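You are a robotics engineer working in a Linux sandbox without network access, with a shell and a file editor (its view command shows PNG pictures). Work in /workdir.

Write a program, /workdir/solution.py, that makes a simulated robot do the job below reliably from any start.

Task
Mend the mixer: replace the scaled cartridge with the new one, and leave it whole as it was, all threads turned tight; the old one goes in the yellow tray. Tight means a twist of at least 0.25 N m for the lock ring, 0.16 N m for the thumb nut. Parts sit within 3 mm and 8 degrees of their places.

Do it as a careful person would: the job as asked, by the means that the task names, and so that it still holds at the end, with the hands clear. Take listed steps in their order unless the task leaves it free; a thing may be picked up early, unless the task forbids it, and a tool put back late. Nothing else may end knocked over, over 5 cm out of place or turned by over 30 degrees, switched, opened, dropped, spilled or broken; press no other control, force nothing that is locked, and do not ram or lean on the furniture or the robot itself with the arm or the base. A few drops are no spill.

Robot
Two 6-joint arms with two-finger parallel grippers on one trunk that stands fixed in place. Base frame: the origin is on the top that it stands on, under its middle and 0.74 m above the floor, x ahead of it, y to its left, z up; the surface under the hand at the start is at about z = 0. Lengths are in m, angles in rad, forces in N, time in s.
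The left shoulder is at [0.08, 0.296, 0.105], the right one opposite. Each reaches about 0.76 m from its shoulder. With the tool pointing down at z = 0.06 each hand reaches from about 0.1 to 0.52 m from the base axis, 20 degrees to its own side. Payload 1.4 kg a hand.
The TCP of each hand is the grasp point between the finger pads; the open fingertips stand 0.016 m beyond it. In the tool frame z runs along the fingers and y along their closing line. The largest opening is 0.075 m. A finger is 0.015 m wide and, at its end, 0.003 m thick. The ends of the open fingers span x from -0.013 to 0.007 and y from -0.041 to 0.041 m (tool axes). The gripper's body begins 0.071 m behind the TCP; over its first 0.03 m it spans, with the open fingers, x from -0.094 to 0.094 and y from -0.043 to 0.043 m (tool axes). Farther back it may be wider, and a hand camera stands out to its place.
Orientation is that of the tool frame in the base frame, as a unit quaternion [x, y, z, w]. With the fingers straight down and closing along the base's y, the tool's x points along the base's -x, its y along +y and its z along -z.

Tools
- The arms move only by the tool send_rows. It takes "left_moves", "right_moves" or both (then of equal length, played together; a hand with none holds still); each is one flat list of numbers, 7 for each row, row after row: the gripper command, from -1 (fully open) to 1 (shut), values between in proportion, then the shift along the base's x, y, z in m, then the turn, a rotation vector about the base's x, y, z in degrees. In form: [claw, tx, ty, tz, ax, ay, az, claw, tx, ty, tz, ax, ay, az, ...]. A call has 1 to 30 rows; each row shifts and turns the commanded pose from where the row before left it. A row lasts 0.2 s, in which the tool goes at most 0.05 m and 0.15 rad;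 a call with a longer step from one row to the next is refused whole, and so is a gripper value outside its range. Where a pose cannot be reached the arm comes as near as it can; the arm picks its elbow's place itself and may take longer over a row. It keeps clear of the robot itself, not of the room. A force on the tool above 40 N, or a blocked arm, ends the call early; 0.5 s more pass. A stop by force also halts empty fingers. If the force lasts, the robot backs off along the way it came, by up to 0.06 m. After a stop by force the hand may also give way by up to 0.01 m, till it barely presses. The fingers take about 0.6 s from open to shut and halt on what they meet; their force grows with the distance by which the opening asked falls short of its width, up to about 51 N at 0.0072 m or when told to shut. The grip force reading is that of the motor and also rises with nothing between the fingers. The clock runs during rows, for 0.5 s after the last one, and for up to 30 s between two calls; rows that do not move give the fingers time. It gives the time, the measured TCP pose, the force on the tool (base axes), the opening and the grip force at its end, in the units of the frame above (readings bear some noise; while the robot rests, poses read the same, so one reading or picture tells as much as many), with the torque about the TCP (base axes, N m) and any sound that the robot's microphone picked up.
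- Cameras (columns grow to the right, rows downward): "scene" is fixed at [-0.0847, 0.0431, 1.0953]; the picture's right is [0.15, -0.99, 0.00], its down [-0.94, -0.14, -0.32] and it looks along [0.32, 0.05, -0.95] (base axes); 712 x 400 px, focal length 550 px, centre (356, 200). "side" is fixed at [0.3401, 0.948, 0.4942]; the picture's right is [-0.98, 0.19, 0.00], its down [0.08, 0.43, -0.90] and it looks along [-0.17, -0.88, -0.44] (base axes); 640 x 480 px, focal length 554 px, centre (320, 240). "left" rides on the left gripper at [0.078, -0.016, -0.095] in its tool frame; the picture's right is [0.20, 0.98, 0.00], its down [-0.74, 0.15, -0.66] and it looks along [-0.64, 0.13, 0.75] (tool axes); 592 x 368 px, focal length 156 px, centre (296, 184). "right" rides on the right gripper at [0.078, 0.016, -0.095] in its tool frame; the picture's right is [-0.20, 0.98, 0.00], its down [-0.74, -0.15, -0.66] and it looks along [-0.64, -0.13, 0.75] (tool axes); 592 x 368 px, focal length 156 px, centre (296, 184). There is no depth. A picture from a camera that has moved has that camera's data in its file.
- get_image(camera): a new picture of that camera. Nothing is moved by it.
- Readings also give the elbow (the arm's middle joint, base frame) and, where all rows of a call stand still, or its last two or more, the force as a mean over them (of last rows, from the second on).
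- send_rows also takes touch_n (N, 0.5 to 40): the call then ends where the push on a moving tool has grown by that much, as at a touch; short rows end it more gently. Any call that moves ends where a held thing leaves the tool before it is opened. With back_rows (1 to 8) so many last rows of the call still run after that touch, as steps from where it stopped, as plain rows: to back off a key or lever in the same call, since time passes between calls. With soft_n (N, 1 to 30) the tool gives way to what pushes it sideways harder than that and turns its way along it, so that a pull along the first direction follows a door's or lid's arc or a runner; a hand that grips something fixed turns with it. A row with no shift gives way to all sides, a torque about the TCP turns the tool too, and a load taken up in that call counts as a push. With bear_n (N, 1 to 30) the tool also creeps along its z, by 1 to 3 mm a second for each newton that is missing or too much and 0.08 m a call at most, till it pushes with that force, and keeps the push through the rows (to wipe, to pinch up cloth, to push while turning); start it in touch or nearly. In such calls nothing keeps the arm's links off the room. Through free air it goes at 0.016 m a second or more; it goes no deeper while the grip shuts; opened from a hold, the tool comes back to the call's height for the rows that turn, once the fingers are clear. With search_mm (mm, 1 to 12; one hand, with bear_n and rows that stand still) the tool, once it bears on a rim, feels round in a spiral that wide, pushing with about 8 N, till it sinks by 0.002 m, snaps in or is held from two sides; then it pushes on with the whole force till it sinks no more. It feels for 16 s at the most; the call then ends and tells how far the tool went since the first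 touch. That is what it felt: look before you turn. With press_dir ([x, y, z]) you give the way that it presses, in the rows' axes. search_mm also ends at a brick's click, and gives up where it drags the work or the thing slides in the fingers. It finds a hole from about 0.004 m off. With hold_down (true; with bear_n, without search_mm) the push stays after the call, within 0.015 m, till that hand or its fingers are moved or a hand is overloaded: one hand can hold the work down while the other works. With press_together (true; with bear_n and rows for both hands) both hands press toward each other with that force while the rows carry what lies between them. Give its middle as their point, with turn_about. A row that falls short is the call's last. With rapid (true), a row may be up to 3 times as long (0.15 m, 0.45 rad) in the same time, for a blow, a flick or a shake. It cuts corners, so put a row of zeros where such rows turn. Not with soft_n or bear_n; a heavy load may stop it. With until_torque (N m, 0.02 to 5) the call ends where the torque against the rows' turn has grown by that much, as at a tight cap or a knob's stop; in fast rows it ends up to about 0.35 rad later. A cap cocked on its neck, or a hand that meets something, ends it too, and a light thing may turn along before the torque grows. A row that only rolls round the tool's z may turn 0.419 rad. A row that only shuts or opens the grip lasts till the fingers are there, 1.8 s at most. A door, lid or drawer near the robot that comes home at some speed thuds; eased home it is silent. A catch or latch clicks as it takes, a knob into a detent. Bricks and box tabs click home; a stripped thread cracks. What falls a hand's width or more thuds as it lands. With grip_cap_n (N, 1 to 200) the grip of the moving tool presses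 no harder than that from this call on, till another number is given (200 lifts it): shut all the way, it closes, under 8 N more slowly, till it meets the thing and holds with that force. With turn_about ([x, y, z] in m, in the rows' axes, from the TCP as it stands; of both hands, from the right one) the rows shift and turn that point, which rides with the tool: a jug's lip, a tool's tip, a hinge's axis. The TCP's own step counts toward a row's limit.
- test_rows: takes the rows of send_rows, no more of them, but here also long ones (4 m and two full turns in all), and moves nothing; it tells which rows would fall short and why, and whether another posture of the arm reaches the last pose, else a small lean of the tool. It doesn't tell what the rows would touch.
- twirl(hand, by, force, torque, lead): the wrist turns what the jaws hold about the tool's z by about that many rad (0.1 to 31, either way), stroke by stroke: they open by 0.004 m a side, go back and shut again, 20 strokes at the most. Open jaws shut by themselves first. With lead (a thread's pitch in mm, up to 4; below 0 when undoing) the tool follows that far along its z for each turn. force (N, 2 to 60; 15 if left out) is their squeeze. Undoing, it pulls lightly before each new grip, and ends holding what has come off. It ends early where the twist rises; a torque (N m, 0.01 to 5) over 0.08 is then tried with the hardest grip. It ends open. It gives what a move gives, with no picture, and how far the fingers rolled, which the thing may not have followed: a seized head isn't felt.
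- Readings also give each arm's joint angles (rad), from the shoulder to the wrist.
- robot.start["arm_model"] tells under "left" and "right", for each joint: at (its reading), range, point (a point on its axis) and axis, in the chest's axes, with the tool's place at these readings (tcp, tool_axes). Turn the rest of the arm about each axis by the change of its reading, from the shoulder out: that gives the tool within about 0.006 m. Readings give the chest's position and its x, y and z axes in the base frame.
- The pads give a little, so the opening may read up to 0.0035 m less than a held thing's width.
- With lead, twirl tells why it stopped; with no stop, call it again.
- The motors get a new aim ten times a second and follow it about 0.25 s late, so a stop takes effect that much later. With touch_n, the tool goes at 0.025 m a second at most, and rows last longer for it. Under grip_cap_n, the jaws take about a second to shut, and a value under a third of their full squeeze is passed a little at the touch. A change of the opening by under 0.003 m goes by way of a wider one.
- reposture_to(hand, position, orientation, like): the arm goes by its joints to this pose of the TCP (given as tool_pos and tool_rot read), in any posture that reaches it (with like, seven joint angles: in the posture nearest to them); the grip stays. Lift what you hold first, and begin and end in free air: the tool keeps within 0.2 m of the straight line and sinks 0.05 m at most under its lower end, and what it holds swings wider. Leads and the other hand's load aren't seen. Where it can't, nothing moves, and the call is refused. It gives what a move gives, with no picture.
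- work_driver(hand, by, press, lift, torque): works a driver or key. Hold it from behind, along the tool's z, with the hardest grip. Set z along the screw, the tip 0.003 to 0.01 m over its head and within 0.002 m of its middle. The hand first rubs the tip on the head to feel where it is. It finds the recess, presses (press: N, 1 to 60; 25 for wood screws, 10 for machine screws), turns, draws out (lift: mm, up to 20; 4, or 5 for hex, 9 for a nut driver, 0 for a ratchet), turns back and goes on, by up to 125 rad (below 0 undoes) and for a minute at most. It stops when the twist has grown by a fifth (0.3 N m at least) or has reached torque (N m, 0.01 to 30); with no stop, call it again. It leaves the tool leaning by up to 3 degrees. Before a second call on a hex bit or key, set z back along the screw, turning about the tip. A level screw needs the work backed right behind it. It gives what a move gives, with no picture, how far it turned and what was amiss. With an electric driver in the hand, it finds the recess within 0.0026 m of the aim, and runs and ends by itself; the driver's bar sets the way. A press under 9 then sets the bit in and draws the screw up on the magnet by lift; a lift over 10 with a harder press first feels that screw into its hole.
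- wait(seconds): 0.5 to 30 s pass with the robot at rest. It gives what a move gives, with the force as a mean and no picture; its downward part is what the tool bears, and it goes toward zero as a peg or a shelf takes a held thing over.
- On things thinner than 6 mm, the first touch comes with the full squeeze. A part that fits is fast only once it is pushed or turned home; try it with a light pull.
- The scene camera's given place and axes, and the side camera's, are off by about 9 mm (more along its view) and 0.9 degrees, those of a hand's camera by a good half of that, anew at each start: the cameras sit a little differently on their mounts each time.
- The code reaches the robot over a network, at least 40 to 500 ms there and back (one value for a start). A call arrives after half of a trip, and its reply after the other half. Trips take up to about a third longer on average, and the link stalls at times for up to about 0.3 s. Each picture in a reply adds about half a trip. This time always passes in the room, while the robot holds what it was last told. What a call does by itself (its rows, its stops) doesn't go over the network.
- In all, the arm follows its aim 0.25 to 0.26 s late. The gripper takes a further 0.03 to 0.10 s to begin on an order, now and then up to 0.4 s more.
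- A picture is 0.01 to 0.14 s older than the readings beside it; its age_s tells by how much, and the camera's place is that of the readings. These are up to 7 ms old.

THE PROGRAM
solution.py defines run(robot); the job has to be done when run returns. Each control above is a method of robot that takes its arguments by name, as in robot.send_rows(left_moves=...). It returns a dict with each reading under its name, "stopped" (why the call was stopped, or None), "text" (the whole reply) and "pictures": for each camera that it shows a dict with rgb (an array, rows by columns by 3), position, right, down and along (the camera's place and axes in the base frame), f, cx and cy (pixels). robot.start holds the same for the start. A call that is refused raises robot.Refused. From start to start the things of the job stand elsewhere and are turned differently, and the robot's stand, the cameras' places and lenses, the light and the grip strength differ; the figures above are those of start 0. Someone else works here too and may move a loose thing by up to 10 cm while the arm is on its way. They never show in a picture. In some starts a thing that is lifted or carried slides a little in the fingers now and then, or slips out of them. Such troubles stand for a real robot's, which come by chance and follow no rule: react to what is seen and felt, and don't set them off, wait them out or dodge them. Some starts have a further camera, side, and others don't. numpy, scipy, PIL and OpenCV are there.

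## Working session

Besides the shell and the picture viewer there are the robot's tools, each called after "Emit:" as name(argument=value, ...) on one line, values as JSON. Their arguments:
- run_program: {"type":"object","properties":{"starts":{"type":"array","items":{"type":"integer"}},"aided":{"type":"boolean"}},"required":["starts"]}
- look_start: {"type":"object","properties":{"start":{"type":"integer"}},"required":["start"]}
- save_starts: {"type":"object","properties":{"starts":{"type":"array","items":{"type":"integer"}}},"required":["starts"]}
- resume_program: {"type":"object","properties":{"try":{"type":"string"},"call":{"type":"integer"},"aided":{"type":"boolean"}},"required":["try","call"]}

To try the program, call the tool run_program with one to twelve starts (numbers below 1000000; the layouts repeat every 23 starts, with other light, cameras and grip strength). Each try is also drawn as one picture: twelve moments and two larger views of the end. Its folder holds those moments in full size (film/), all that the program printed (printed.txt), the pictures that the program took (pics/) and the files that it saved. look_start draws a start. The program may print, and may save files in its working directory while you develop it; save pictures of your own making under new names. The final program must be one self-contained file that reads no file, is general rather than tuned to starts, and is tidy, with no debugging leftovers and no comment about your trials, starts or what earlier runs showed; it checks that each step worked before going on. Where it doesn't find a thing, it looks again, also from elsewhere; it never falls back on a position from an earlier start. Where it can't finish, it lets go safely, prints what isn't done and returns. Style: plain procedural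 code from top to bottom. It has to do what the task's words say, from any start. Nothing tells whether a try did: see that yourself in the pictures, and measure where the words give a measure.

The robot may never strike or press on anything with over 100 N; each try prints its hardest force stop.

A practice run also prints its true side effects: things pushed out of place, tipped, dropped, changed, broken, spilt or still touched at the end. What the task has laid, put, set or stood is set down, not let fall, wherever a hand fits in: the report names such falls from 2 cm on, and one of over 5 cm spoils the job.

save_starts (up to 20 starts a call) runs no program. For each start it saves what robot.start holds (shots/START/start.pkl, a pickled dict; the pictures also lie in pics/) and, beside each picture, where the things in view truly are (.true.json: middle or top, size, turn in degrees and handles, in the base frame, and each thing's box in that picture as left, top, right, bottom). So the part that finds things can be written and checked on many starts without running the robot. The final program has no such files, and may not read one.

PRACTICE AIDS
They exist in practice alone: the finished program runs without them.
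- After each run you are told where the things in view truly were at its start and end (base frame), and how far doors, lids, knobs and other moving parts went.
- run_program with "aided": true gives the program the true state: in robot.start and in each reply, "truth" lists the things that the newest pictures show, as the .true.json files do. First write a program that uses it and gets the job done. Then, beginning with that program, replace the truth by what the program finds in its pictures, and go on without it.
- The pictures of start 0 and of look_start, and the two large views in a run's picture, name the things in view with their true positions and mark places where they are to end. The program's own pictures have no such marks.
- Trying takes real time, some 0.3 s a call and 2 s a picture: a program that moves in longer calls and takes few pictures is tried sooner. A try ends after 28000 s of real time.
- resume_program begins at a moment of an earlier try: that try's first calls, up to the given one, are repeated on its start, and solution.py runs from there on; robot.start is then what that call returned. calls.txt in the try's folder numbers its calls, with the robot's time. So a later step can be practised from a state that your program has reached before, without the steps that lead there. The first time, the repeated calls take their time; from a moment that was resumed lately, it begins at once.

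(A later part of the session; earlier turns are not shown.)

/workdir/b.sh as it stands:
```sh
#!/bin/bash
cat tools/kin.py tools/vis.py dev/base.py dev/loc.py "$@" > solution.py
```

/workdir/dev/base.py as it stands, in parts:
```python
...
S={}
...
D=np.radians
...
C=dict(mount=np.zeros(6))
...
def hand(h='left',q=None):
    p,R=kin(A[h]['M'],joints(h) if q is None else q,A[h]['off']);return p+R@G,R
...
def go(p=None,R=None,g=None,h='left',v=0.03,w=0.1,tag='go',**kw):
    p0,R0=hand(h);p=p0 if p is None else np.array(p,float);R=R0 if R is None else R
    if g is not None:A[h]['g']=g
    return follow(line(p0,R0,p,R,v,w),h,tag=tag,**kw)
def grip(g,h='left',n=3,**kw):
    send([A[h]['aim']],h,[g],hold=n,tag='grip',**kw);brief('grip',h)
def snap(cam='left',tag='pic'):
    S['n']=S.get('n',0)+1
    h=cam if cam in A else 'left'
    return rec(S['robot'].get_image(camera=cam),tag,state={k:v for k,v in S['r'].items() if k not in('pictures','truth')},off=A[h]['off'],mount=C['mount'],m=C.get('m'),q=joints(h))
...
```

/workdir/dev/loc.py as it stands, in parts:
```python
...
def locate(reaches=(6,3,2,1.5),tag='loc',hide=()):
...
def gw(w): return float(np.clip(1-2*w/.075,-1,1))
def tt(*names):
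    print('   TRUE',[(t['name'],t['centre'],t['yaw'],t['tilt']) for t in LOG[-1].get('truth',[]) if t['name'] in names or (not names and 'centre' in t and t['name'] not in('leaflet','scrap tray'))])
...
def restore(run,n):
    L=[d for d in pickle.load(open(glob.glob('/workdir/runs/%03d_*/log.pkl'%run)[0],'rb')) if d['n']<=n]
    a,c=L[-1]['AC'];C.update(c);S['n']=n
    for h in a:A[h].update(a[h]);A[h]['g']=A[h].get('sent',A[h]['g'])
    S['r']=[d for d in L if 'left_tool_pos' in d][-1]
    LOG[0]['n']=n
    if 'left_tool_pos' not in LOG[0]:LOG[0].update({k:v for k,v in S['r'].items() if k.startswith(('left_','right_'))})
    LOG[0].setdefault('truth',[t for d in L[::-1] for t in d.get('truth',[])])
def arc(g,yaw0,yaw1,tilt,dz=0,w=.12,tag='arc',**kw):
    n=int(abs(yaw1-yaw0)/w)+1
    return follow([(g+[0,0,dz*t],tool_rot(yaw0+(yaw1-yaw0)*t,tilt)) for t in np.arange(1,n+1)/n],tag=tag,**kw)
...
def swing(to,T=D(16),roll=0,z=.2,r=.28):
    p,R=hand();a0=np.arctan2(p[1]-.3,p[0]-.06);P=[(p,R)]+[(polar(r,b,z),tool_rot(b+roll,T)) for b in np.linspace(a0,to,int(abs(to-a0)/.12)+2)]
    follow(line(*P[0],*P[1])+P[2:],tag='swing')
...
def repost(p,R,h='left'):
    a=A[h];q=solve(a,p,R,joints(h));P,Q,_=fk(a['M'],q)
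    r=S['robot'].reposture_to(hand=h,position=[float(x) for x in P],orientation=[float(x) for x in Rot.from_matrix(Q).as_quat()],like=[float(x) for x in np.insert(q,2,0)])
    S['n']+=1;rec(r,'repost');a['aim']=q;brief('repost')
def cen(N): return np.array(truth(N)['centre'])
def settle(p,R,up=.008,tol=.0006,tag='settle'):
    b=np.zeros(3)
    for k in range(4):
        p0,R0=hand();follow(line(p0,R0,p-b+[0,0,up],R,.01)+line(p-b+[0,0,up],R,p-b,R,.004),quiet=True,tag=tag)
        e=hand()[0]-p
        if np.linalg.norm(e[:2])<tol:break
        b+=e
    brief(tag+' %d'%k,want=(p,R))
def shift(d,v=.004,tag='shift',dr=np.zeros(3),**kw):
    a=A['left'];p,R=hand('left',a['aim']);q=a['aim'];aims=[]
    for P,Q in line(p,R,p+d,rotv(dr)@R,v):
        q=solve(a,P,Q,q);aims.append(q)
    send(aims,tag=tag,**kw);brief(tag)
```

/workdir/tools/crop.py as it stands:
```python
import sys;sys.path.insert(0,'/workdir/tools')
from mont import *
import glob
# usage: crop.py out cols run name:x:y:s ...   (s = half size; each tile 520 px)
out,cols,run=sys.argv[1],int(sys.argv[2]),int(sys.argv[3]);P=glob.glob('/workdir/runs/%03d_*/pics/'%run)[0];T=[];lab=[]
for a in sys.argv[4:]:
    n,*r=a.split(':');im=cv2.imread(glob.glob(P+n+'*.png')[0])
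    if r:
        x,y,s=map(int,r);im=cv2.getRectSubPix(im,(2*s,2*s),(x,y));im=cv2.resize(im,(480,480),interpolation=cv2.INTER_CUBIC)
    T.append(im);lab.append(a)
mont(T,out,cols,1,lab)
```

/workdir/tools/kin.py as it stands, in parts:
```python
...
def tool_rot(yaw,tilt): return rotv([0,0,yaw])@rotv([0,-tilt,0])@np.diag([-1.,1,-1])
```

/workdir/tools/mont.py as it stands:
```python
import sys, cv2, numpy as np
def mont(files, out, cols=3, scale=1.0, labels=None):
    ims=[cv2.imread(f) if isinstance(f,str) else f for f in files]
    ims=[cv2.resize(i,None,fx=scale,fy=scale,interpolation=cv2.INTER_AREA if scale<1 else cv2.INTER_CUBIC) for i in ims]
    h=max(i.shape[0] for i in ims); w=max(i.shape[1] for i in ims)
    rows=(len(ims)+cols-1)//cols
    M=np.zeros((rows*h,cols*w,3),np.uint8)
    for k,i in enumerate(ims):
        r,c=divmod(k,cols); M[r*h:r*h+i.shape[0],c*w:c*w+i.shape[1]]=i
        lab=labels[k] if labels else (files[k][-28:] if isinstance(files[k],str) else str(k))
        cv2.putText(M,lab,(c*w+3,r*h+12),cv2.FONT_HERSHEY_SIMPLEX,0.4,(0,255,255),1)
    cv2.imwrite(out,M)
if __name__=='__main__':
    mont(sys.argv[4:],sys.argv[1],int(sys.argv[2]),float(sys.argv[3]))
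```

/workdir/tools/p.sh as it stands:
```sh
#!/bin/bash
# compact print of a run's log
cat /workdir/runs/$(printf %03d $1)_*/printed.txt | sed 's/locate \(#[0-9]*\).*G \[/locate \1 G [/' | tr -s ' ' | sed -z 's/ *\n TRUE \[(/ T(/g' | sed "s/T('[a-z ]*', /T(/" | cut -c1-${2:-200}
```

View /workdir/v/a.png

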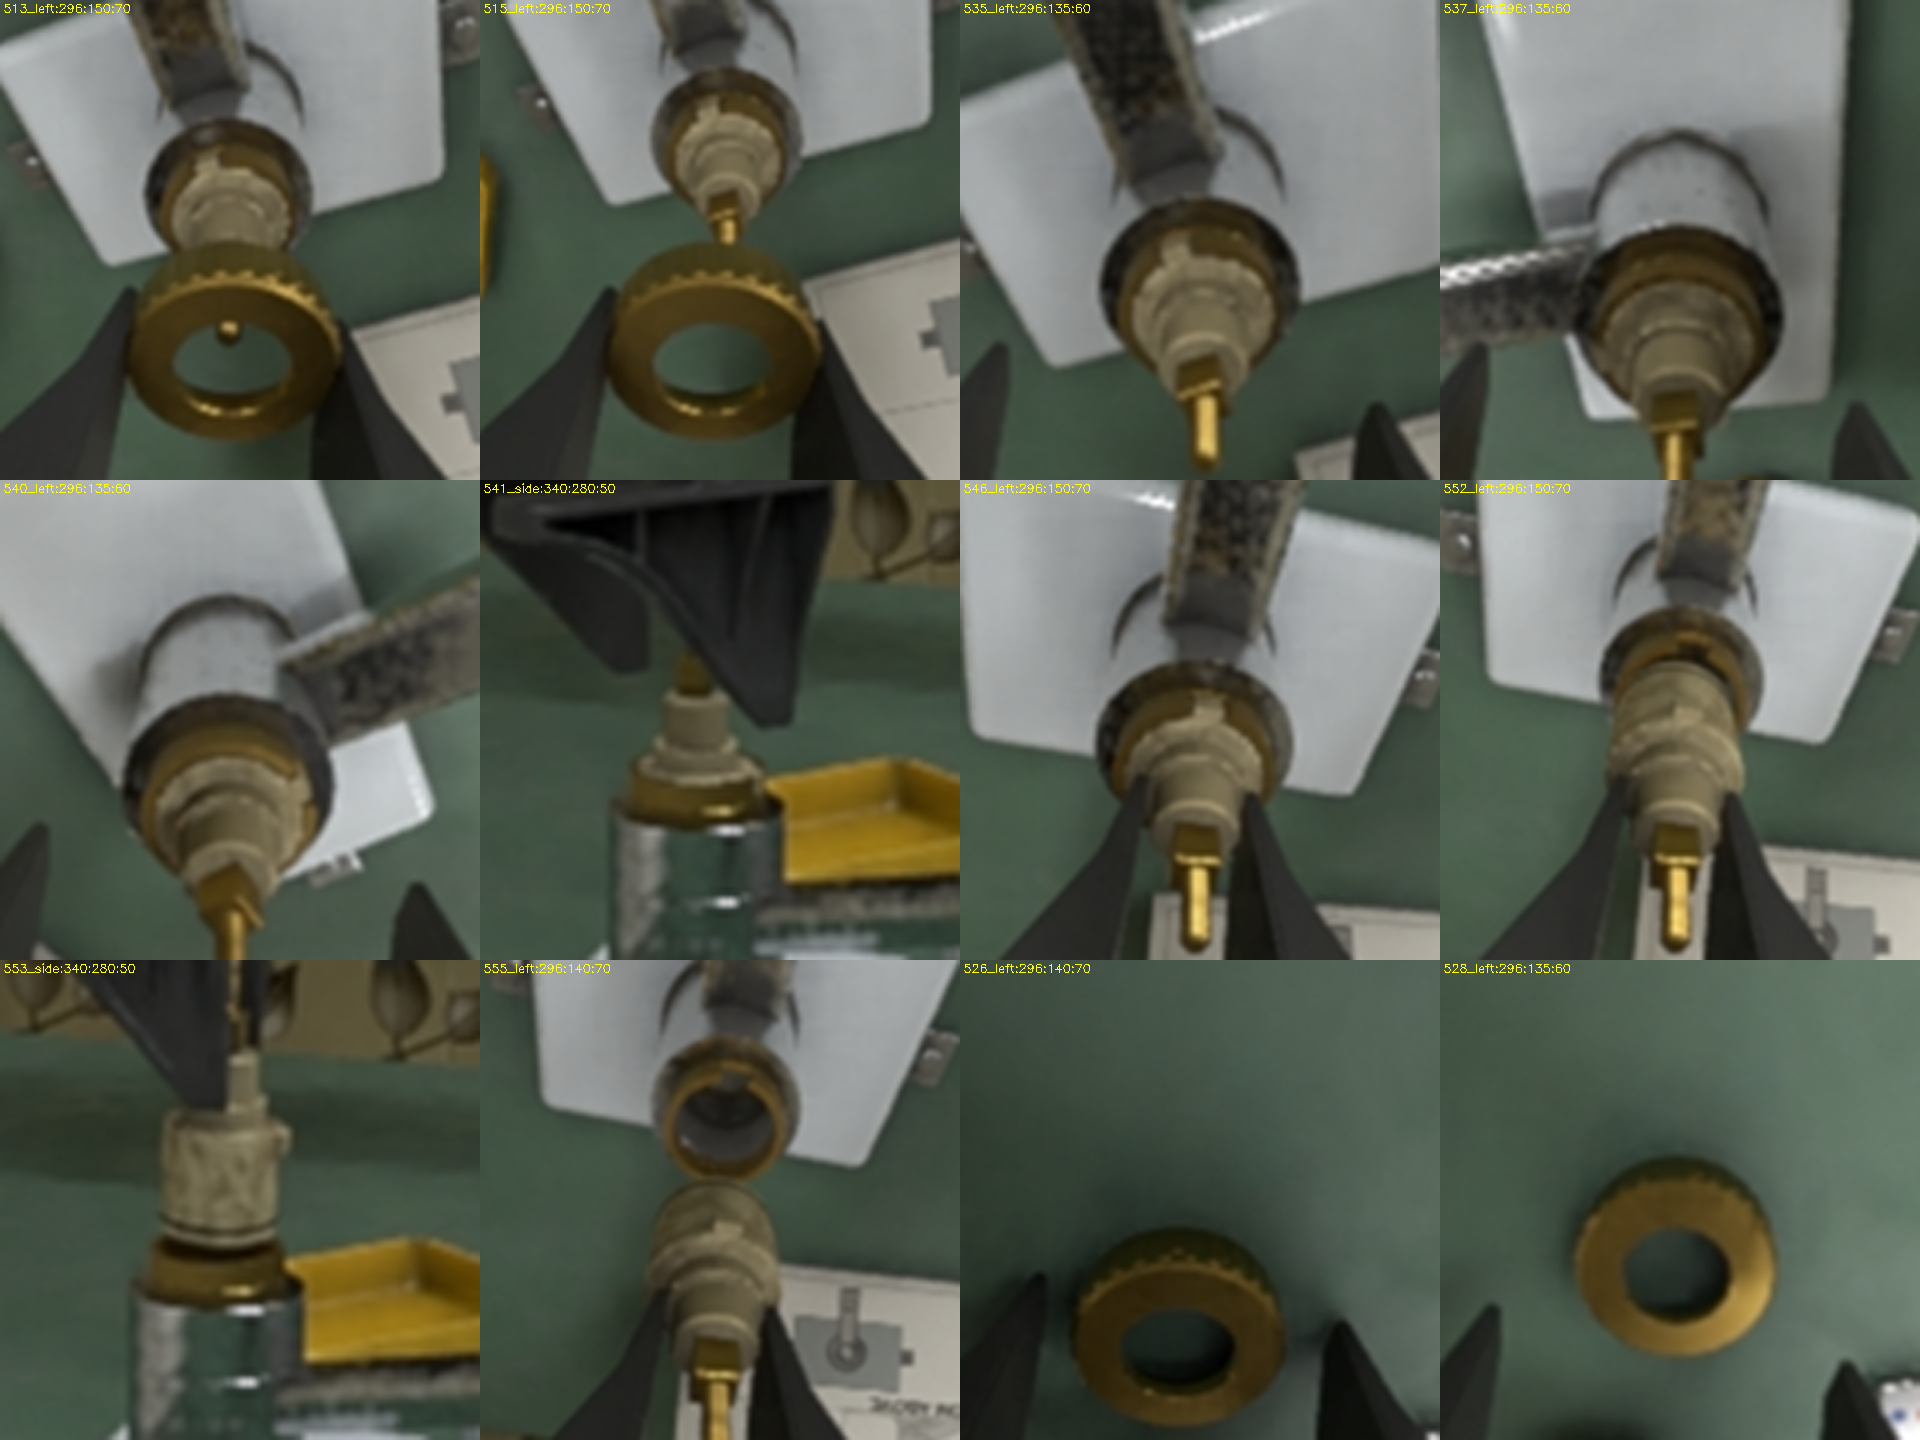

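```bash
cd /workdir && ls runs/014_start20/pics | grep png | tr '\n' ' '; sed -i "s#P=glob.glob('/workdir/runs/%03d_\*/pics/'%run)\[0\]#P='/workdir/runs/%03d_*/pics/'%run#; s#n,\*r=a.split(':');im=cv2.imread(glob.glob(P+n+'\*.png')\[0\])#n,*r=a.split(':');im=cv2.imread(glob.glob((P+n if '/' not in n else '/workdir/runs/%s*/pics/%s'%tuple(n.split('/')))+'*.png')[0])#; s/(480,480)/(360,360)/" tools/crop.py && python3 tools/crop.py v/a.png 4 15 01[45]/214_left:296:135:70 01[45]/215_side:340:250:60 01[45]/231_left:296:135:70 01[45]/232_side:340:250:60 01[45]/237_left:296:135:70 01[45]/248_left:296:135:70 01[45]/249_side:340:230:60 01[45]/256_left:296:135:80 017/388_left:305:228:40 017/392_left:215:40:90 017/394_left:190:125:55 017/384_left:200:165:45
```

```text
192_left.png 194_left.png 195_left.png 197_left.png 214_left.png 215_side.png 219_left.png 220_left.png 222_left.png 231_left.png 232_side.png 237_left.png 239_left.png 248_left.png 249_side.png 
```

View /workdir/v/a.png

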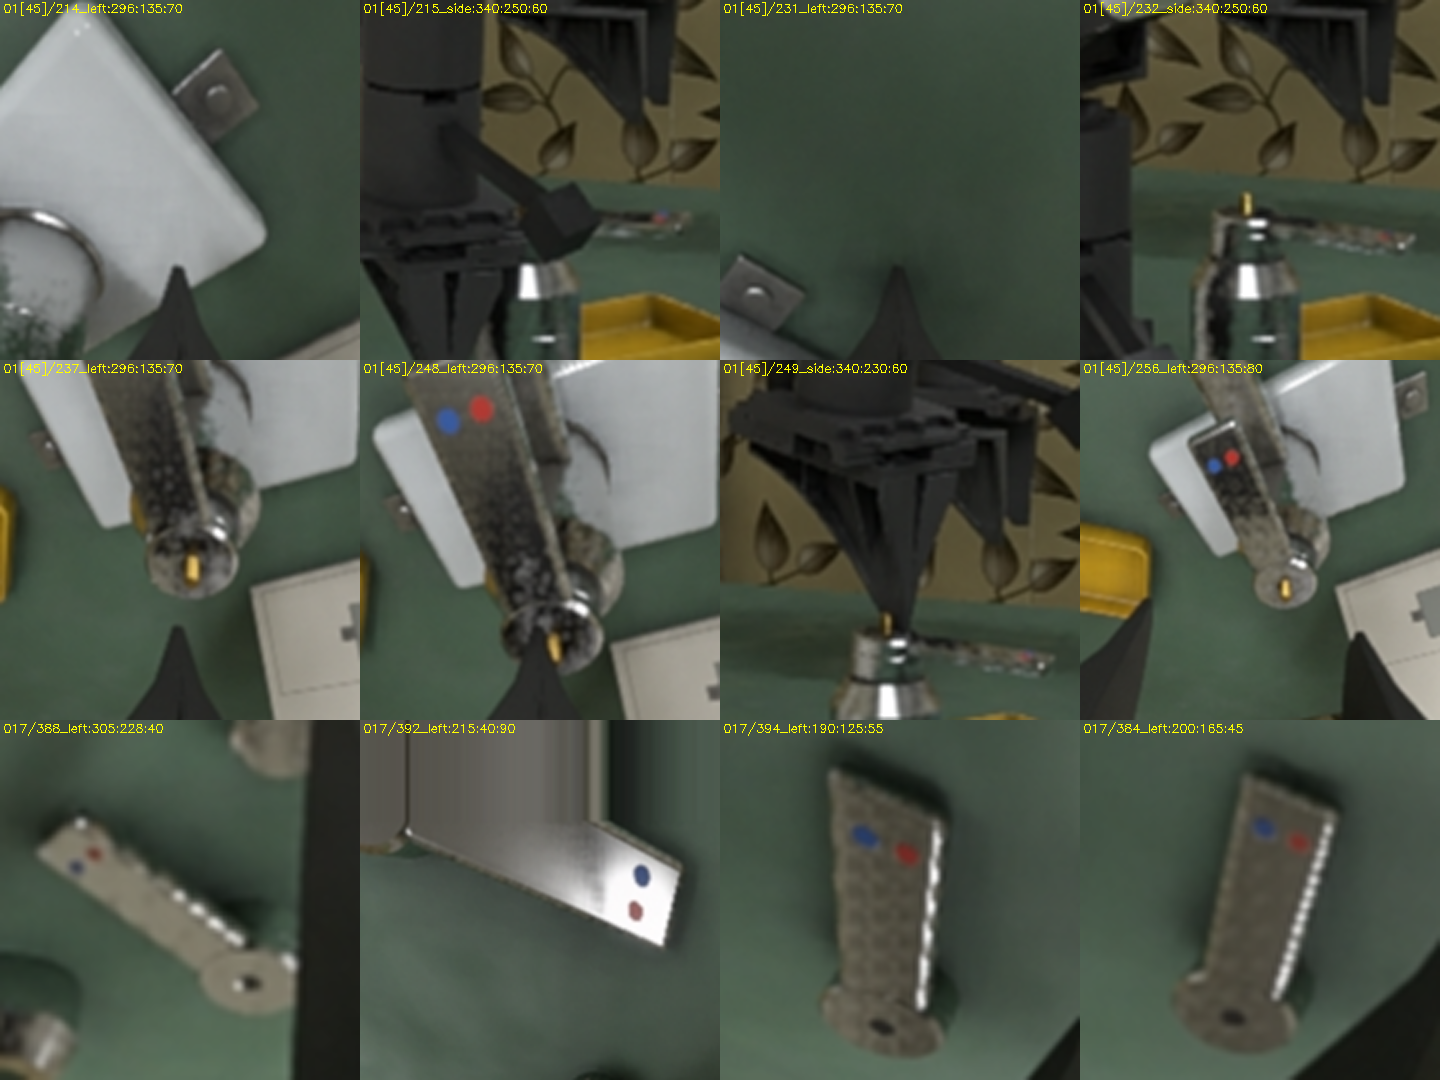

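```bash
cd /workdir && cat > dev/e14.py <<'E'
def fetch(N,z,w,cap=30,T=D(12),dx=0,yaw=None):
    c=cen(N);c[2]=0;a=np.arctan2(c[1]-.3,c[0]-.06);swing(a);y=a if yaw is None else yaw;R=tool_rot(y,T)
    c+=.003*np.array([np.cos(a),np.sin(a),0])+dx*np.array([np.cos(y),np.sin(y),0])
    go(c+[0,0,.06],R,g=gw(w));snap();go(c+[0,0,.03],R);snap();go(c+[0,0,z],R,v=.005);snap();grip(1,grip_cap_n=cap);snap();tt(N)
    go(c+[0,0,.05],R);snap();tt(N);swing(C['az']+.2)
def seat(N,R,zs,offs,down,dc=0):
    m=C['m'];go(m+[0,0,.195],R);locate();tt(N)
    d=cen(N)-dc-hand()[0];print('centre rel G',d)
    go(m+[0,0,zs+.02]-d,R,v=.008);locate();tt(N)
    for off in offs:
        p=m+[*off,zs]-d;settle(p,R,up=.014,tol=.001);locate();tt(N)
        shift([0,0,-down]);tt(N);locate()
        if off!=offs[-1]:go(p+[0,0,.006],R,v=.008)
    return d
def leave(w):
    grip(gw(w));tt();p,R=hand();go(np.r_[p[:2],.19],R,v=.02);locate();tt()
def main(robot):
    restore(21,709);m=C['m'];az=C['az'];T=D(12);N='lock ring'
    grip(gw(.066));go(m+[0,0,.13],tool_rot(az,T));repost(m+[0,0,.14],tool_rot(az,T));g=m+[.001,0,.1]
    go(g,tool_rot(az+.1,T),v=.008);grip(1,grip_cap_n=200);tt(N)
    for k in range(12):
        shift([0,0,0],dr=[0,0,-D(1.5)]);tt(N)
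        if S['r']['left_ft_torque'][2]>.6:break
    shift([0,0,0],dr=[0,0,D(3)]);leave(.07);R=tool_rot(az,T)
    N='limit collar';fetch(N,.003,.05);seat(N,R,.137,[[.002,0],[0,0]],.026);leave(.045)
    N='cover dome';fetch(N,.006,.075);seat(N,R,.135,[[.003,0],[0,0]],.03)
    for k in range(3):shift([0,0,-.005]);tt(N)
    go(hand()[0]+[0,0,.006],R);tt(N);leave(.075)
    N='mixer handle';fetch(N,.005,.045,50,T+D(11),.004,D(80));R=tool_rot(0,T)
    seat(N,R,.176,[[0,0]],.028,[-.032,0,0]);shift([0,0,-.01]);tt(N);shift([0,0,-.006]);tt(N);locate();leave(.045);snap('side')
E
./b.sh dev/e14.py
```

```text
(no output)
```

Emit:
resume_program(try="runs/021_start20", call=709, aided=true)

```text
start 20: the program ran to its end; ended at 1445 s after 105 calls; force stops 0; side effects: none; picture: runs/022_start20/film.png
truly, at the start (base frame, m): new cartridge middle [0.191, -0.061, 0.043], turned -66.0 degrees; mixer handle middle [0.308, 0.15, 0.136], turned -90.0 degrees; cover dome middle [0.34, 0.15, 0.109], turned -90.0 degrees; thumb nut middle [0.34, 0.15, 0.154], turned -90.0 degrees; yellow tray top [0.356, -0.067, 0.004], turned -129.0 degrees; leaflet middle [0.569, 0.373, 0.133], turned -86.0 degrees; scrap tray middle [0.356, -0.067, 0.013], turned -129.0 degrees
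truly, at the end (base frame, m): new cartridge middle [0.338, 0.15, 0.113], turned -90.0 degrees; mixer handle middle [0.308, 0.15, 0.134], turned -90.0 degrees; cover dome middle [0.34, 0.15, 0.109], turned -94.0 degrees; thumb nut middle [0.029, 0.557, 0.008], turned 38.0 degrees; scaled cartridge middle [0.377, -0.076, 0.027], turned -128.0 degrees; yellow tray top [0.359, -0.069, 0.004], turned -129.0 degrees; scrap tray middle [0.359, -0.069, 0.013], turned -129.0 degrees; leaflet middle [0.569, 0.373, 0.133], turned -86.0 degrees
tre rel G [0.0302 0.0002 0.0025]
go #801 G [-29.4   0.4 190.4] err [ 0.8  0.7 -3.1] [ 0.1 -0.3 -0.1] F [ 5.9 -2.   4. ] Tz -0.09 w 0.0215 50.2  
locate #802 [   1   21    6  -38    1 -114   -4  -24   -4   -3    1] [-1  0  0  0  0  0] 95 G [-29.4   0.3 190. ] d [-0.  -0.1 -0.3]
   TRUE [('mixer handle', [0.309, 0.15, 0.192], -90.0, 1)]
settle 1 #804 G [-29.7   0.3 173.7] err [0.4 0.6 0.2] [0.4 1.  0.1] F [ 5.  -3.6  3.3] Tz -0.01 w 0.0215 50.5  
locate #805 [   1   21    6  -38    1 -114   -4  -24   -4   -3    1] [ 1  0  0 -1  1 -2] 100 G [-29.9  -0.1 173.8] d [-0.1 -0.5  0.1]
   TRUE [('mixer handle', [0.309, 0.15, 0.176], -90.0, 1)]
shift #806 G [-29.7  -0.1 145.8] err [-0.8  1.7 -2.6] [ 1.2  1.2 -0.4] F [ 5.  -3.9  3.2] Tz -0.04 w 0.0215 50.6  
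   TRUE [('mixer handle', [0.309, 0.15, 0.148], -90.0, 1)]
locate #807 [   1   21    6  -38    1 -114   -4  -24   -4   -3    1] [ 2  1  0 -1  1 -2] 111 G [-29.9  -0.2 145.7] d [-0.2 -0.1 -0.2]
shift #808 G [-30.6   0.2 135.5] err [-1.4  2.  -2.7] [ 1.2  1.3 -0.4] F [ 5.1 -3.5  3. ] Tz -0.03 w 0.0215 50.3  
   TRUE [('mixer handle', [0.308, 0.15, 0.138], -90.0, 1)]
shift #809 G [-30.5  -0.  133.1] err [-1.4  1.9  0.9] [ 0.8  0.9 -0.4] F [ 4.8 -3.6  4. ] Tz -0.01 w 0.0215 50.5  
   TRUE [('mixer handle', [0.308, 0.15, 0.136], -90.0, 1)]
locate #810 [   1   21    6  -38    1 -114   -4  -24   -4   -3    1] [ 1  0  0  0  2 -2] 112 G [-30.4   0.3 133.4] d [0.1 0.3 0.3]
grip #811 G [-29.   -0.1 132.3] err [ 0.1  1.5 -0.2] [ 0.7  0.5 -0.3] F [ 4.3 -3.2  3.6] Tz 0.0 w 0.0455 0.0  
   TRUE [('new cartridge', [0.338, 0.15, 0.113], -90.0, 0), ('limit collar', [0.34, 0.15, 0.116], -89.0, 0), ('mixer handle', [0.308, 0.15, 0.134], -90.0, 4), ('lock ring', [0.34, 0.15, 0.101], -134.0, 0), ('cover dome', [0.34, 0.15, 0.109], -94.0, 0), ('thumb nut', [0.029, 0.557, 0.008], 38.0, 0), ('scaled cartridge', [0.377, -0.076, 0.027], -128.0, 85)]
go #812 G [-29.7   1.4 188.6] err [-0.8  1.5 -1.4] [ 0.  -0.1  0. ] F [-5.6  1.9 -4.9] Tz 0.05 w 0.0455 0.1  
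locate #813 [   1   21    6  -38    1 -114   -4  -24   -4   -3    1] [ 2 -1  0  0  0 -1] 104 G [-30.    0.9 188.9] d [-0.3 -0.5  0.2]
   TRUE [('new cartridge', [0.338, 0.15, 0.113], -90.0, 0), ('limit collar', [0.34, 0.15, 0.116], -89.0, 0), ('mixer handle', [0.308, 0.15, 0.134], -90.0, 4), ('lock ring', [0.34, 0.15, 0.101], -134.0, 0), ('cover dome', [0.34, 0.15, 0.109], -94.0, 0), ('thumb nut', [0.029, 0.557, 0.008], 38.0, 0), ('scaled cartridge', [0.377, -0.076, 0.027], -128.0, 85)]
```

```bash
cd /workdir; tools/p.sh 22 150 | grep  'T(\|rel\|heard\|STOP' | grep -v '^go.*T(\[0.[012]' | sed 's/ err.* F / F /'; ls runs/022_start20/pics | grep png | tr '\n' ' '
```

```text
grip #714 G [ 0.3 -0.1 99.2] F [ 5.8 -0.3 2.8] Tz -0.07 w 0.0467 50.9 T([0.34, 0.15, 0.101], -131.0, 0)]
shift #715 G [ 0.2 -0.2 99.2] F [ 6.5 -2.5 3.1] Tz 0.16 w 0.0467 50.7 T([0.34, 0.15, 0.101], -131.0, 0)]
shift #716 G [ 0.2 -0.1 99.1] F [ 6.3 -1.9 3.3] Tz 0.37 w 0.0467 50.9 T([0.34, 0.15, 0.101], -131.0, 0)]
shift #717 G [ 0.2 -0.2 99.2] F [ 6. -3.6 3.6] Tz 0.43 w 0.0467 51.1 T([0.34, 0.15, 0.101], -132.0, 0)]
shift #718 G [ 0.2 -0.2 99.2] F [ 5.9 -2.9 3.3] Tz 0.52 w 0.0467 50.7 T([0.34, 0.15, 0.101], -133.0, 0)]
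shift #719 G [ 0.1 -0.3 99.2] F [ 3.3 -2.9 2.4] Tz 0.62 w 0.0467 50.9 T([0.34, 0.15, 0.101], -134.0, 0)]
grip #721 G [ 0.3 0.4 98.9] F [ 3.8 -1. 1.9] Tz 0.03 w 0.0701 0.1 T([0.338, 0.15, 0.113], -90.0, 0), ('limit collar'
locate #723 G [ -0.2 1.7 190.3] d [-0.8 -0.5 0.1] T([0.338, 0.15, 0.113], -90.0, 0), ('limit collar', [0.02, 0.511, 0.005], 39.0, 0), ('mixer handle',
grip #731 G [-320.8 361.4 4.3] F [-0.8 0.4 8.5] Tz 0.03 w 0.0285 27.6 T([0.019, 0.511, 0.005], 39.0, 0)]
locate #737 G [ 0.2 1.9 192.5] d [ 1. 1.5 -0.2] T([0.342, 0.15, 0.194], -89.0, 1)]
centre rel G [ 0.0018 -0.0019 0.0015]
locate #739 G [ -2. 2.8 152.2] d [-0. -0.8 -0.2] T([0.34, 0.151, 0.154], -90.0, 0)]
locate #741 G [ -0.7 1.7 133.4] d [-0.2 0.1 -0.1] T([0.341, 0.15, 0.135], -90.0, 1)]
shift #742 G [ -2.2 1.8 114.9] F [ 5.5 -2.5 6. ] Tz -0.06 w 0.0285 27.4 T([0.34, 0.15, 0.117], -90.0, 1)]
locate #748 G [ -1.7 1.5 136.4] d [-0. -0.1 -0. ] T([0.34, 0.15, 0.138], -90.0, 1)]
shift #749 G [ -2.3 1.6 115.1] F [ 5.6 -1.5 6.1] Tz -0.04 w 0.0285 27.1 T([0.34, 0.15, 0.117], -90.0, 1)]
grip #751 G [ -1.6 1.3 113.8] F [ 3.8 -0.9 3.4] Tz -0.07 w 0.0454 0.0 T([0.338, 0.15, 0.113], -90.0, 0), ('limit col
locate #753 G [ -2.2 1.9 190.3] d [-1.1 -0.8 0.2] T([0.338, 0.15, 0.113], -90.0, 0), ('limit collar', [0.34, 0.15, 0.116], -89.0, 0), ('mixer handle',
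grip #761 G [-143.3 412.8 5.5] F [-1.4 -0.2 3. ] Tz -0.01 w 0.0524 30.0 T([0.197, 0.562, 0.017], -3.0, 0)]
locate #767 G [ 0.2 0.9 194.8] d [ 1. 0.7 -0.1] T([0.34, 0.15, 0.206], -93.0, 1)]
centre rel G [-0.0002 -0.0009 0.0112]
locate #769 G [ -0.8 1. 141.1] d [-0. -0.1 -0.4] T([0.34, 0.15, 0.153], -94.0, 1)]
locate #771 G [ 2.2 0.4 121.6] d [-1. -1.5 -0. ] T([0.342, 0.149, 0.133], -94.0, 0)]
shift #772 G [ 0.5 1.2 97.8] F [ 4.2 -3.4 5.1] Tz 0.01 w 0.0524 29.6 T([0.34, 0.15, 0.109], -94.0, 0)]
locate #777 G [ 1.5 3. 125.4] d [1.7 2.2 0.1] T([0.342, 0.152, 0.137], -93.0, 0)]
shift #778 G [ 0.1 3.5 113.8] F [ 2.8 0.4 13. ] Tz -0.03 w 0.0524 29.9 T([0.34, 0.153, 0.126], -93.0, 2)]
shift #780 G [ 0.4 0.9 97.4] F [ 1.3 -0.5 4.1] Tz 0.0 w 0.0527 30.2 ['heard: snap'] T([0.34, 0.15, 0.109], -93.0, 0)
shift #781 G [ 0.6 1. 97.2] F [ 3.7 -1.7 9.3] Tz 0.03 w 0.0524 30.1 T([0.34, 0.15, 0.109], -93.0, 0)]
shift #782 G [ 0.7 0.8 97. ] F [ 3.4 -1.7 11.6] Tz 0.0 w 0.0524 30.4 T([0.34, 0.15, 0.109], -94.0, 0)]
go #783 G [-0. 1.4 97.8] F [-6.1 2.8 -6. ] Tz 0.04 w 0.0524 30.0 T([0.34, 0.15, 0.109], -94.0, 0)]
grip #784 G [-1.1 1.9 99.8] F [-4. 2.5 -4.6] Tz 0.0 w 0.0746 0.1 T([0.338, 0.15, 0.113], -90.0, 0), ('limit collar'
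locate #786 G [ -1.4 2.3 188.8] d [-1.1 -1.8 -0.3] T([0.338, 0.15, 0.113], -90.0, 0), ('limit collar', [0.34, 0.15, 0.116], -89.0, 0), ('mixer handle'
grip #794 G [-233.3 433.9 5.1] F [-1.4 0.7 7.8] Tz -0.04 w 0.0215 50.7 T([0.106, 0.579, 0.007], -10.0, 11)]
locate #800 G [ 0.8 3.8 192.5] d [1.1 1.5 0.1] T([0.339, 0.154, 0.195], -90.0, 2)]
centre rel G [0.0302 0.0002 0.0025]
locate #802 G [-29.4 0.3 190. ] d [-0. -0.1 -0.3] T([0.309, 0.15, 0.192], -90.0, 1)]
locate #805 G [-29.9 -0.1 173.8] d [-0.1 -0.5 0.1] T([0.309, 0.15, 0.176], -90.0, 1)]
shift #806 G [-29.7 -0.1 145.8] F [ 5. -3.9 3.2] Tz -0.04 w 0.0215 50.6 T([0.309, 0.15, 0.148], -90.0, 1)]
shift #808 G [-30.6 0.2 135.5] F [ 5.1 -3.5 3. ] Tz -0.03 w 0.0215 50.3 T([0.308, 0.15, 0.138], -90.0, 1)]
shift #809 G [-30.5 -0. 133.1] F [ 4.8 -3.6 4. ] Tz -0.01 w 0.0215 50.5 T([0.308, 0.15, 0.136], -90.0, 1)]
grip #811 G [-29. -0.1 132.3] F [ 4.3 -3.2 3.6] Tz 0.0 w 0.0455 0.0 T([0.338, 0.15, 0.113], -90.0, 0), ('limit col
locate #813 G [-30. 0.9 188.9] d [-0.3 -0.5 0.2] T([0.338, 0.15, 0.113], -90.0, 0), ('limit collar', [0.34, 0.15, 0.116], -89.0, 0), ('mixer handle', 
784_left.png 798_left.png 801_left.png 803_left.png 806_left.png 808_left.png 810_left.png 813_left.png 815_left.png 817_left.png 819_left.png 824_left.png 826_left.png 829_left.png 832_left.png 834_left.png 836_left.png 838_left.png 840_left.png 843_left.png 845_left.png 847_left.png 849_left.png 854_left.png 856_left.png 863_left.png 866_left.png 868_left.png 870_left.png 872_left.png 874_left.png 877_left.png 879_left.png 882_left.png 884_left.png 887_left.png 890_left.png 891_side.png 
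```

```bash
cd /workdir
python3 - <<'E'
s=open('dev/e14.py').read()
open('dev/loc.py','a').write(s[:s.index('def main')])
E
cat > dev/e15.py <<'E'
def main(robot):
    restore(22,814);m=C['m'];az=C['az'];T=D(14);R=tool_rot(az,T)
    repost(m+[0,0,.2],tool_rot(az,D(16)))
    N='thumb nut';fetch(N,.006,.045,25,T);d=seat(N,R,.17,[[0,.003],[-.002,0],[0,0]],.016)
    g=hand()[0];g[:2]=(m-d)[:2];H=D(50)
    arc(g-[0,0,.003],az,az-H,T,tag='turn');tt(N)
    for k in range(18):
        if k<2:go(g+[0,0,.008],tool_rot(az-H,T),tag='pull');tt(N);go(g,tool_rot(az-H,T),tag='relax',quiet=True)
        grip(gw(.042));g=m+[.001,0,.154-k*.0002];arc(g,az-H,az+H,T,tag='back')
        grip(1,grip_cap_n=20);arc(g,az+H,az-H,T,tag='turn');tt(N)
        if abs(S['r']['left_ft_torque'][2])>.2:break
    locate();grip(gw(.042));arc(g,az-H,az+.3,T,tag='back');grip(1,grip_cap_n=200)
    for k in range(14):
        shift([0,0,0],dr=[0,0,-D(1.5 if k<8 else 4)]);tt(N)
    tt()
E
./b.sh dev/e15.py; tail -1 runs/022_start20/calls.txt
```

```text
814 1444.9 s get_image
```

Emit:
resume_program(try="runs/022_start20", call=814, aided=true)

```text
start 20: the program ran to its end; ended at 1715 s after 116 calls; force stops 0; side effects: mt finial is still touched; picture: runs/023_start20/film.png
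truly, at the start (base frame, m): new cartridge middle [0.191, -0.061, 0.043], turned -66.0 degrees; mixer handle middle [0.308, 0.15, 0.136], turned -90.0 degrees; cover dome middle [0.34, 0.15, 0.109], turned -90.0 degrees; thumb nut middle [0.34, 0.15, 0.154], turned -90.0 degrees; yellow tray top [0.356, -0.067, 0.004], turned -129.0 degrees; leaflet middle [0.569, 0.373, 0.133], turned -86.0 degrees; scrap tray middle [0.356, -0.067, 0.013], turned -129.0 degrees
truly, at the end (base frame, m): mixer handle middle [0.308, 0.15, 0.136], turned -90.0 degrees; cover dome middle [0.34, 0.15, 0.109], turned -95.0 degrees; thumb nut middle [0.34, 0.15, 0.154], turned -116.0 degrees; scaled cartridge middle [0.377, -0.076, 0.027], turned -128.0 degrees; yellow tray top [0.359, -0.069, 0.004], turned -129.0 degrees; scrap tray middle [0.359, -0.069, 0.013], turned -129.0 degrees; leaflet middle [0.569, 0.373, 0.133], turned -86.0 degrees
0.34, 0.15, 0.154], -99.0, 0)]
shift #918 G [ -0.3  -1.5 149.7] err [-2.1 -0.7 -1.6] [-1.1 -0.5  2.2] F [-3.9  1.5 -0.1] Tz 0.27 w 0.0235 51.2  
   TRUE [('thumb nut', [0.34, 0.15, 0.154], -99.0, 0)]
shift #919 G [ -0.5  -1.7 149.8] err [-2.3 -1.  -1.5] [-1.1 -0.5  2.9] F [-2.1  0.9 -0.2] Tz 0.43 w 0.0235 51.5  
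   TRUE [('thumb nut', [0.34, 0.15, 0.154], -100.0, 0)]
shift #920 G [ -0.5  -1.7 149.8] err [-2.3 -1.  -1.5] [-1.  -0.4  2.8] F [-2.3  0.9  0. ] Tz 0.4 w 0.0235 51.2  
   TRUE [('thumb nut', [0.34, 0.15, 0.154], -102.0, 0)]
shift #921 G [ -0.4  -1.5 149.9] err [-2.2 -0.7 -1.4] [-0.9 -0.3  3.2] F [-1.7  0.1  0.3] Tz 0.41 w 0.0235 50.6  
   TRUE [('thumb nut', [0.34, 0.15, 0.154], -103.0, 0)]
shift #922 G [ -0.3  -1.4 149.9] err [-2.1 -0.7 -1.4] [-1.  -0.3  3.1] F [-2.8  0.1  0.1] Tz 0.46 w 0.0235 50.8  
   TRUE [('thumb nut', [0.34, 0.15, 0.154], -104.0, 0)]
shift #923 G [ -0.4  -1.4 149.9] err [-2.1 -0.6 -1.4] [-0.9 -0.2  3.5] F [-2.8 -0.  -0. ] Tz 0.48 w 0.0235 50.0  
   TRUE [('thumb nut', [0.34, 0.15, 0.154], -105.0, 0)]
shift #924 G [ -0.4  -1.5 149.9] err [-2.1 -0.7 -1.4] [-0.9 -0.2  3.7] F [-1.9  0.1 -0.1] Tz 0.55 w 0.0235 51.6  
   TRUE [('thumb nut', [0.34, 0.15, 0.154], -107.0, 0)]
shift #925 G [ -0.3  -1.4 149.8] err [-2.  -0.6 -1.5] [-0.9 -0.   4.1] F [-2.5 -0.1 -0.1] Tz 0.63 w 0.0235 51.2  
   TRUE [('thumb nut', [0.34, 0.15, 0.154], -110.0, 0)]
shift #926 G [ -0.2  -1.3 149.8] err [-1.9 -0.5 -1.5] [-0.8 -0.   4.6] F [-1.8 -0.8 -0.2] Tz 0.75 w 0.0235 51.4  
   TRUE [('thumb nut', [0.34, 0.15, 0.154], -113.0, 0)]
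shift #927 G [ -0.1  -1.1 149.8] err [-1.8 -0.4 -1.5] [-0.8 -0.   4.3] F [-2.5 -0.8 -0.4] Tz 0.66 w 0.0237 50.3  
   TRUE [('thumb nut', [0.34, 0.15, 0.154], -116.0, 0)]
shift #928 G [  0.4  -1.7 149.8] err [-1.4 -1.  -1.5] [-1.  -0.2  4.3] F [-1.8 -0.9 -0.2] Tz 0.69 w 0.0237 50.9  
   TRUE [('thumb nut', [0.34, 0.15, 0.154], -116.0, 0)]
shift #929 G [  1.3  -1.9 150. ] err [-0.5 -1.1 -1.3] [-1.  -0.3  3.9] F [-3.2  0.4 -0.2] Tz 0.55 w 0.0238 50.6  
   TRUE [('thumb nut', [0.34, 0.15, 0.154], -116.0, 0)]
shift #930 G [  1.5  -2.7 150. ] err [-0.2 -1.9 -1.2] [-1.1 -0.4  3.9] F [-4.   0.8 -0.3] Tz 0.63 w 0.0239 50.7  
   TRUE [('thumb nut', [0.34, 0.15, 0.154], -116.0, 0)]
   TRUE [('limit collar', [0.339, 0.15, 0.116], -88.0, 0), ('mixer handle', [0.308, 0.15, 0.136], -90.0, 0), ('cover dome', [0.34, 0.15, 0.109], -95.0, 0), ('thumb nut', [0.34, 0.15, 0.154], -116.0, 0), ('scaled cartridge', [0.377, -0.076, 0.027], -128.0, 85)]
```

```bash
cd /workdir; tools/p.sh 23 170 | grep  'T(\|rel\|heard\|STOP' | grep -v '^go.*T(\[0.[012]' | sed 's/ err \[[^]]*\]/ /'; ls runs/023_start20/pics | grep png | tr '\n' ' '
```

```text
grip #823 G [-312.4 407.9 4.4]  [ 0.4 -0.1 -0.2] F [-0.5 0.1 4.3] Tz -0.07 w 0.0243 24.4 T([0.029, 0.557, 0.008], 38.0, 0)]
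locate #829 G [ -1.7 1. 192.8] d [ 0.6 1.4 -0.1] T([0.34, 0.149, 0.196], -84.0, 0)]
centre rel G [ 0.0017 -0.002 0.0032]
locate #831 G [ -3.1 2.5 183.1] d [-0.6 -1.5 -0.6] T([0.339, 0.151, 0.187], -84.0, 0)]
locate #833 G [ -2.4 5.3 164.1] d [-0.2 -0.1 0.1] T([0.339, 0.153, 0.168], -84.0, 0)]
shift #834 G [ -2.9 5.8 159.5]  [-0.1 -0.7 -0. ] F [ 3.4 -3.1 8.5] Tz 0.11 w 0.0243 23.9 T([0.339, 0.154, 0.164], -84.0, 2)]
locate #839 G [ -2.8 3.1 167.6] d [ 0.2 0.8 -0.5] T([0.339, 0.151, 0.171], -84.0, 0)]
shift #840 G [ -2.8 2.2 156.3]  [-0.4 0.1 -0.2] F [ 4.3 -0.8 5.4] Tz -0.01 w 0.0242 24.2 T([0.339, 0.151, 0.16], -84.0, 2)]
locate #845 G [ -1.8 2.1 168.8] d [ 0. 0.1 -0.1] T([0.34, 0.15, 0.172], -84.0, 1)]
shift #846 G [ -2. 1.7 154.4]  [-0.1 1.2 0.7] F [ 5.4 -2.6 5.1] Tz 0.04 w 0.0242 24.6 T([0.34, 0.15, 0.158], -84.0, 0)]
turn #848 G [ 1.3 4.7 153.7]  [ 0.3 -0.8 0.9] F [-5.7 2.2 -3.4] Tz 0.09 w 0.0242 24.1 T([0.34, 0.15, 0.158], -133.0, 0)]
pull #849 G [ 0.1 3.4 154.1]  [ 0.9 0.4 -0. ] F [-6.4 3.1 -9.1] Tz 0.07 w 0.0242 23.1 T([0.34, 0.15, 0.158], -133.0, 0)]
turn #854 G [ 2.2 1.1 153.3]  [0.1 0. 0.5] F [-6. 2. -0.2] Tz 0.07 w 0.024 19.0 T([0.34, 0.15, 0.158], 127.0, 0)]
pull #855 G [ 1.5 0.1 153.3]  [ 0.6 1. -0.2] F [-6.8 3.1 -3.5] Tz 0.09 w 0.0242 19.2 T([0.34, 0.15, 0.158], 127.0, 0)]
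turn #860 G [ 2.2 1.3 153.2]  [ 0.1 -0.3 0.5] F [-6.8 2.3 0.2] Tz 0.06 w 0.0242 18.5 T([0.34, 0.15, 0.157], 27.0, 0)]
turn #864 G [ 2.2 1. 153. ]  [0.1 0. 0.4] F [-7.1 2.4 -0.2] Tz 0.12 w 0.0238 18.1 T([0.34, 0.15, 0.157], -73.0, 0)]
turn #868 G [ 2. 1. 152.2]  [0.2 0.1 0.6] F [-6.8 2.2 -0.1] Tz 0.08 w 0.0236 18.5 T([0.34, 0.15, 0.157], -172.0, 0)]
turn #872 G [ 2.4 0.2 152.4]  [-0.2 -0.1 0.3] F [-6.9 2. 0.2] Tz 0.09 w 0.0242 19.6 T([0.34, 0.15, 0.156], 88.0, 0)]
turn #876 G [ 2.3 0.3 151.6]  [-0.3 -0.3 0.5] F [-6.2 1.8 -0. ] Tz 0.09 w 0.0241 19.5 T([0.34, 0.15, 0.156], -13.0, 0)]
turn #880 G [ 2.3 1.1 151.5]  [-0.1 -0. 0.4] F [-6.7 1.6 -0.3] Tz 0.1 w 0.024 18.9 T([0.34, 0.15, 0.156], -113.0, 0)]
turn #884 G [ 2.1 1.8 150.9]  [ 0.4 -0.1 0.3] F [-7. 1.9 0.2] Tz 0.08 w 0.0237 18.9 T([0.34, 0.15, 0.156], 147.0, 0)]
turn #888 G [ 2. 1.5 151.1]  [0.1 0. 0.5] F [-6.1 1.9 0.3] Tz 0.07 w 0.0243 19.3 T([0.34, 0.15, 0.155], 47.0, 0)]
turn #892 G [ 2.2 1.3 150.4]  [-0. -0.2 0.2] F [-6.2 1.5 -0. ] Tz 0.08 w 0.0244 19.5 T([0.34, 0.15, 0.155], -53.0, 0)]
turn #896 G [ 2. 1.4 150.7]  [-0.1 -0.3 0.2] F [-6.1 1.6 0.3] Tz 0.09 w 0.0243 19.5 T([0.34, 0.15, 0.155], -153.0, 0)]
turn #900 G [ 1.7 1.8 150. ]  [ 0.1 -0.2 0.4] F [-6.4 1.7 -0. ] Tz 0.11 w 0.0238 18.3 T([0.34, 0.15, 0.154], 107.0, 0)]
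turn #904 G [ 2. 1.6 149.8]  [-0. -0.3 0.5] F [-6.2 1.9 -0.1] Tz 0.1 w 0.024 19.1 T([0.34, 0.15, 0.154], 8.0, 0)]
turn #908 G [ 1.9 1.4 149.2]  [-0.1 -0.2 1. ] F [-6.3 2.4 0.2] Tz 0.17 w 0.0243 19.0 T([0.34, 0.15, 0.154], -90.0, 0)]
turn #912 G [ 3.1 -2.9 149.4]  [-1.2 -0.2 1.3] F [-6.3 1.3 -0.3] Tz 0.27 w 0.0242 18.7 T([0.34, 0.15, 0.154], -99.0, 0)]
shift #917 G [ -0.2 -1.4 149.7]  [-1.1 -0.5 0.8] F [-2.2 1.5 -0. ] Tz 0.12 w 0.0235 51.1 T([0.34, 0.15, 0.154], -99.0, 0)]
shift #918 G [ -0.3 -1.5 149.7]  [-1.1 -0.5 2.2] F [-3.9 1.5 -0.1] Tz 0.27 w 0.0235 51.2 T([0.34, 0.15, 0.154], -99.0, 0)]
shift #919 G [ -0.5 -1.7 149.8]  [-1.1 -0.5 2.9] F [-2.1 0.9 -0.2] Tz 0.43 w 0.0235 51.5 T([0.34, 0.15, 0.154], -100.0, 0)]
shift #920 G [ -0.5 -1.7 149.8]  [-1. -0.4 2.8] F [-2.3 0.9 0. ] Tz 0.4 w 0.0235 51.2 T([0.34, 0.15, 0.154], -102.0, 0)]
shift #921 G [ -0.4 -1.5 149.9]  [-0.9 -0.3 3.2] F [-1.7 0.1 0.3] Tz 0.41 w 0.0235 50.6 T([0.34, 0.15, 0.154], -103.0, 0)]
shift #922 G [ -0.3 -1.4 149.9]  [-1. -0.3 3.1] F [-2.8 0.1 0.1] Tz 0.46 w 0.0235 50.8 T([0.34, 0.15, 0.154], -104.0, 0)]
shift #923 G [ -0.4 -1.4 149.9]  [-0.9 -0.2 3.5] F [-2.8 -0. -0. ] Tz 0.48 w 0.0235 50.0 T([0.34, 0.15, 0.154], -105.0, 0)]
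shift #924 G [ -0.4 -1.5 149.9]  [-0.9 -0.2 3.7] F [-1.9 0.1 -0.1] Tz 0.55 w 0.0235 51.6 T([0.34, 0.15, 0.154], -107.0, 0)]
shift #925 G [ -0.3 -1.4 149.8]  [-0.9 -0. 4.1] F [-2.5 -0.1 -0.1] Tz 0.63 w 0.0235 51.2 T([0.34, 0.15, 0.154], -110.0, 0)]
shift #926 G [ -0.2 -1.3 149.8]  [-0.8 -0. 4.6] F [-1.8 -0.8 -0.2] Tz 0.75 w 0.0235 51.4 T([0.34, 0.15, 0.154], -113.0, 0)]
shift #927 G [ -0.1 -1.1 149.8]  [-0.8 -0. 4.3] F [-2.5 -0.8 -0.4] Tz 0.66 w 0.0237 50.3 T([0.34, 0.15, 0.154], -116.0, 0)]
shift #928 G [ 0.4 -1.7 149.8]  [-1. -0.2 4.3] F [-1.8 -0.9 -0.2] Tz 0.69 w 0.0237 50.9 T([0.34, 0.15, 0.154], -116.0, 0)]
shift #929 G [ 1.3 -1.9 150. ]  [-1. -0.3 3.9] F [-3.2 0.4 -0.2] Tz 0.55 w 0.0238 50.6 T([0.34, 0.15, 0.154], -116.0, 0)]
shift #930 G [ 1.5 -2.7 150. ]  [-1.1 -0.4 3.9] F [-4. 0.8 -0.3] Tz 0.63 w 0.0239 50.7 T([0.34, 0.15, 0.154], -116.0, 0)] T('limit collar', [0.339, 0.
893_side.png 897_left.png 899_left.png 901_left.png 903_left.png 905_left.png 908_left.png 910_left.png 912_left.png 914_left.png 918_left.png 920_left.png 924_left.png 926_left.png 995_left.png 
```

```bash
cd /workdir
python3 tools/crop.py v/a.png 5 22 022/829_left:296:140:70 022/834_left:296:150:60 022/838_left:296:150:60 022/840_left:296:150:60 022/843_left:296:150:60  022/868_left:296:130:90 022/872_left:296:130:90 022/877_left:296:130:90 022/879_left:296:130:90 022/882_left:296:130:90 023/897_left:296:140:50 023/901_left:296:155:40 023/905_left:296:155:40 023/908_left:296:150:50 023/912_left:296:150:50 020/570_left:296:130:70 020/574_left:296:130:70 020/578_left:296:150:70 020/585_left:296:150:70 020/587_left:296:150:70
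```

```text
(no output)
```

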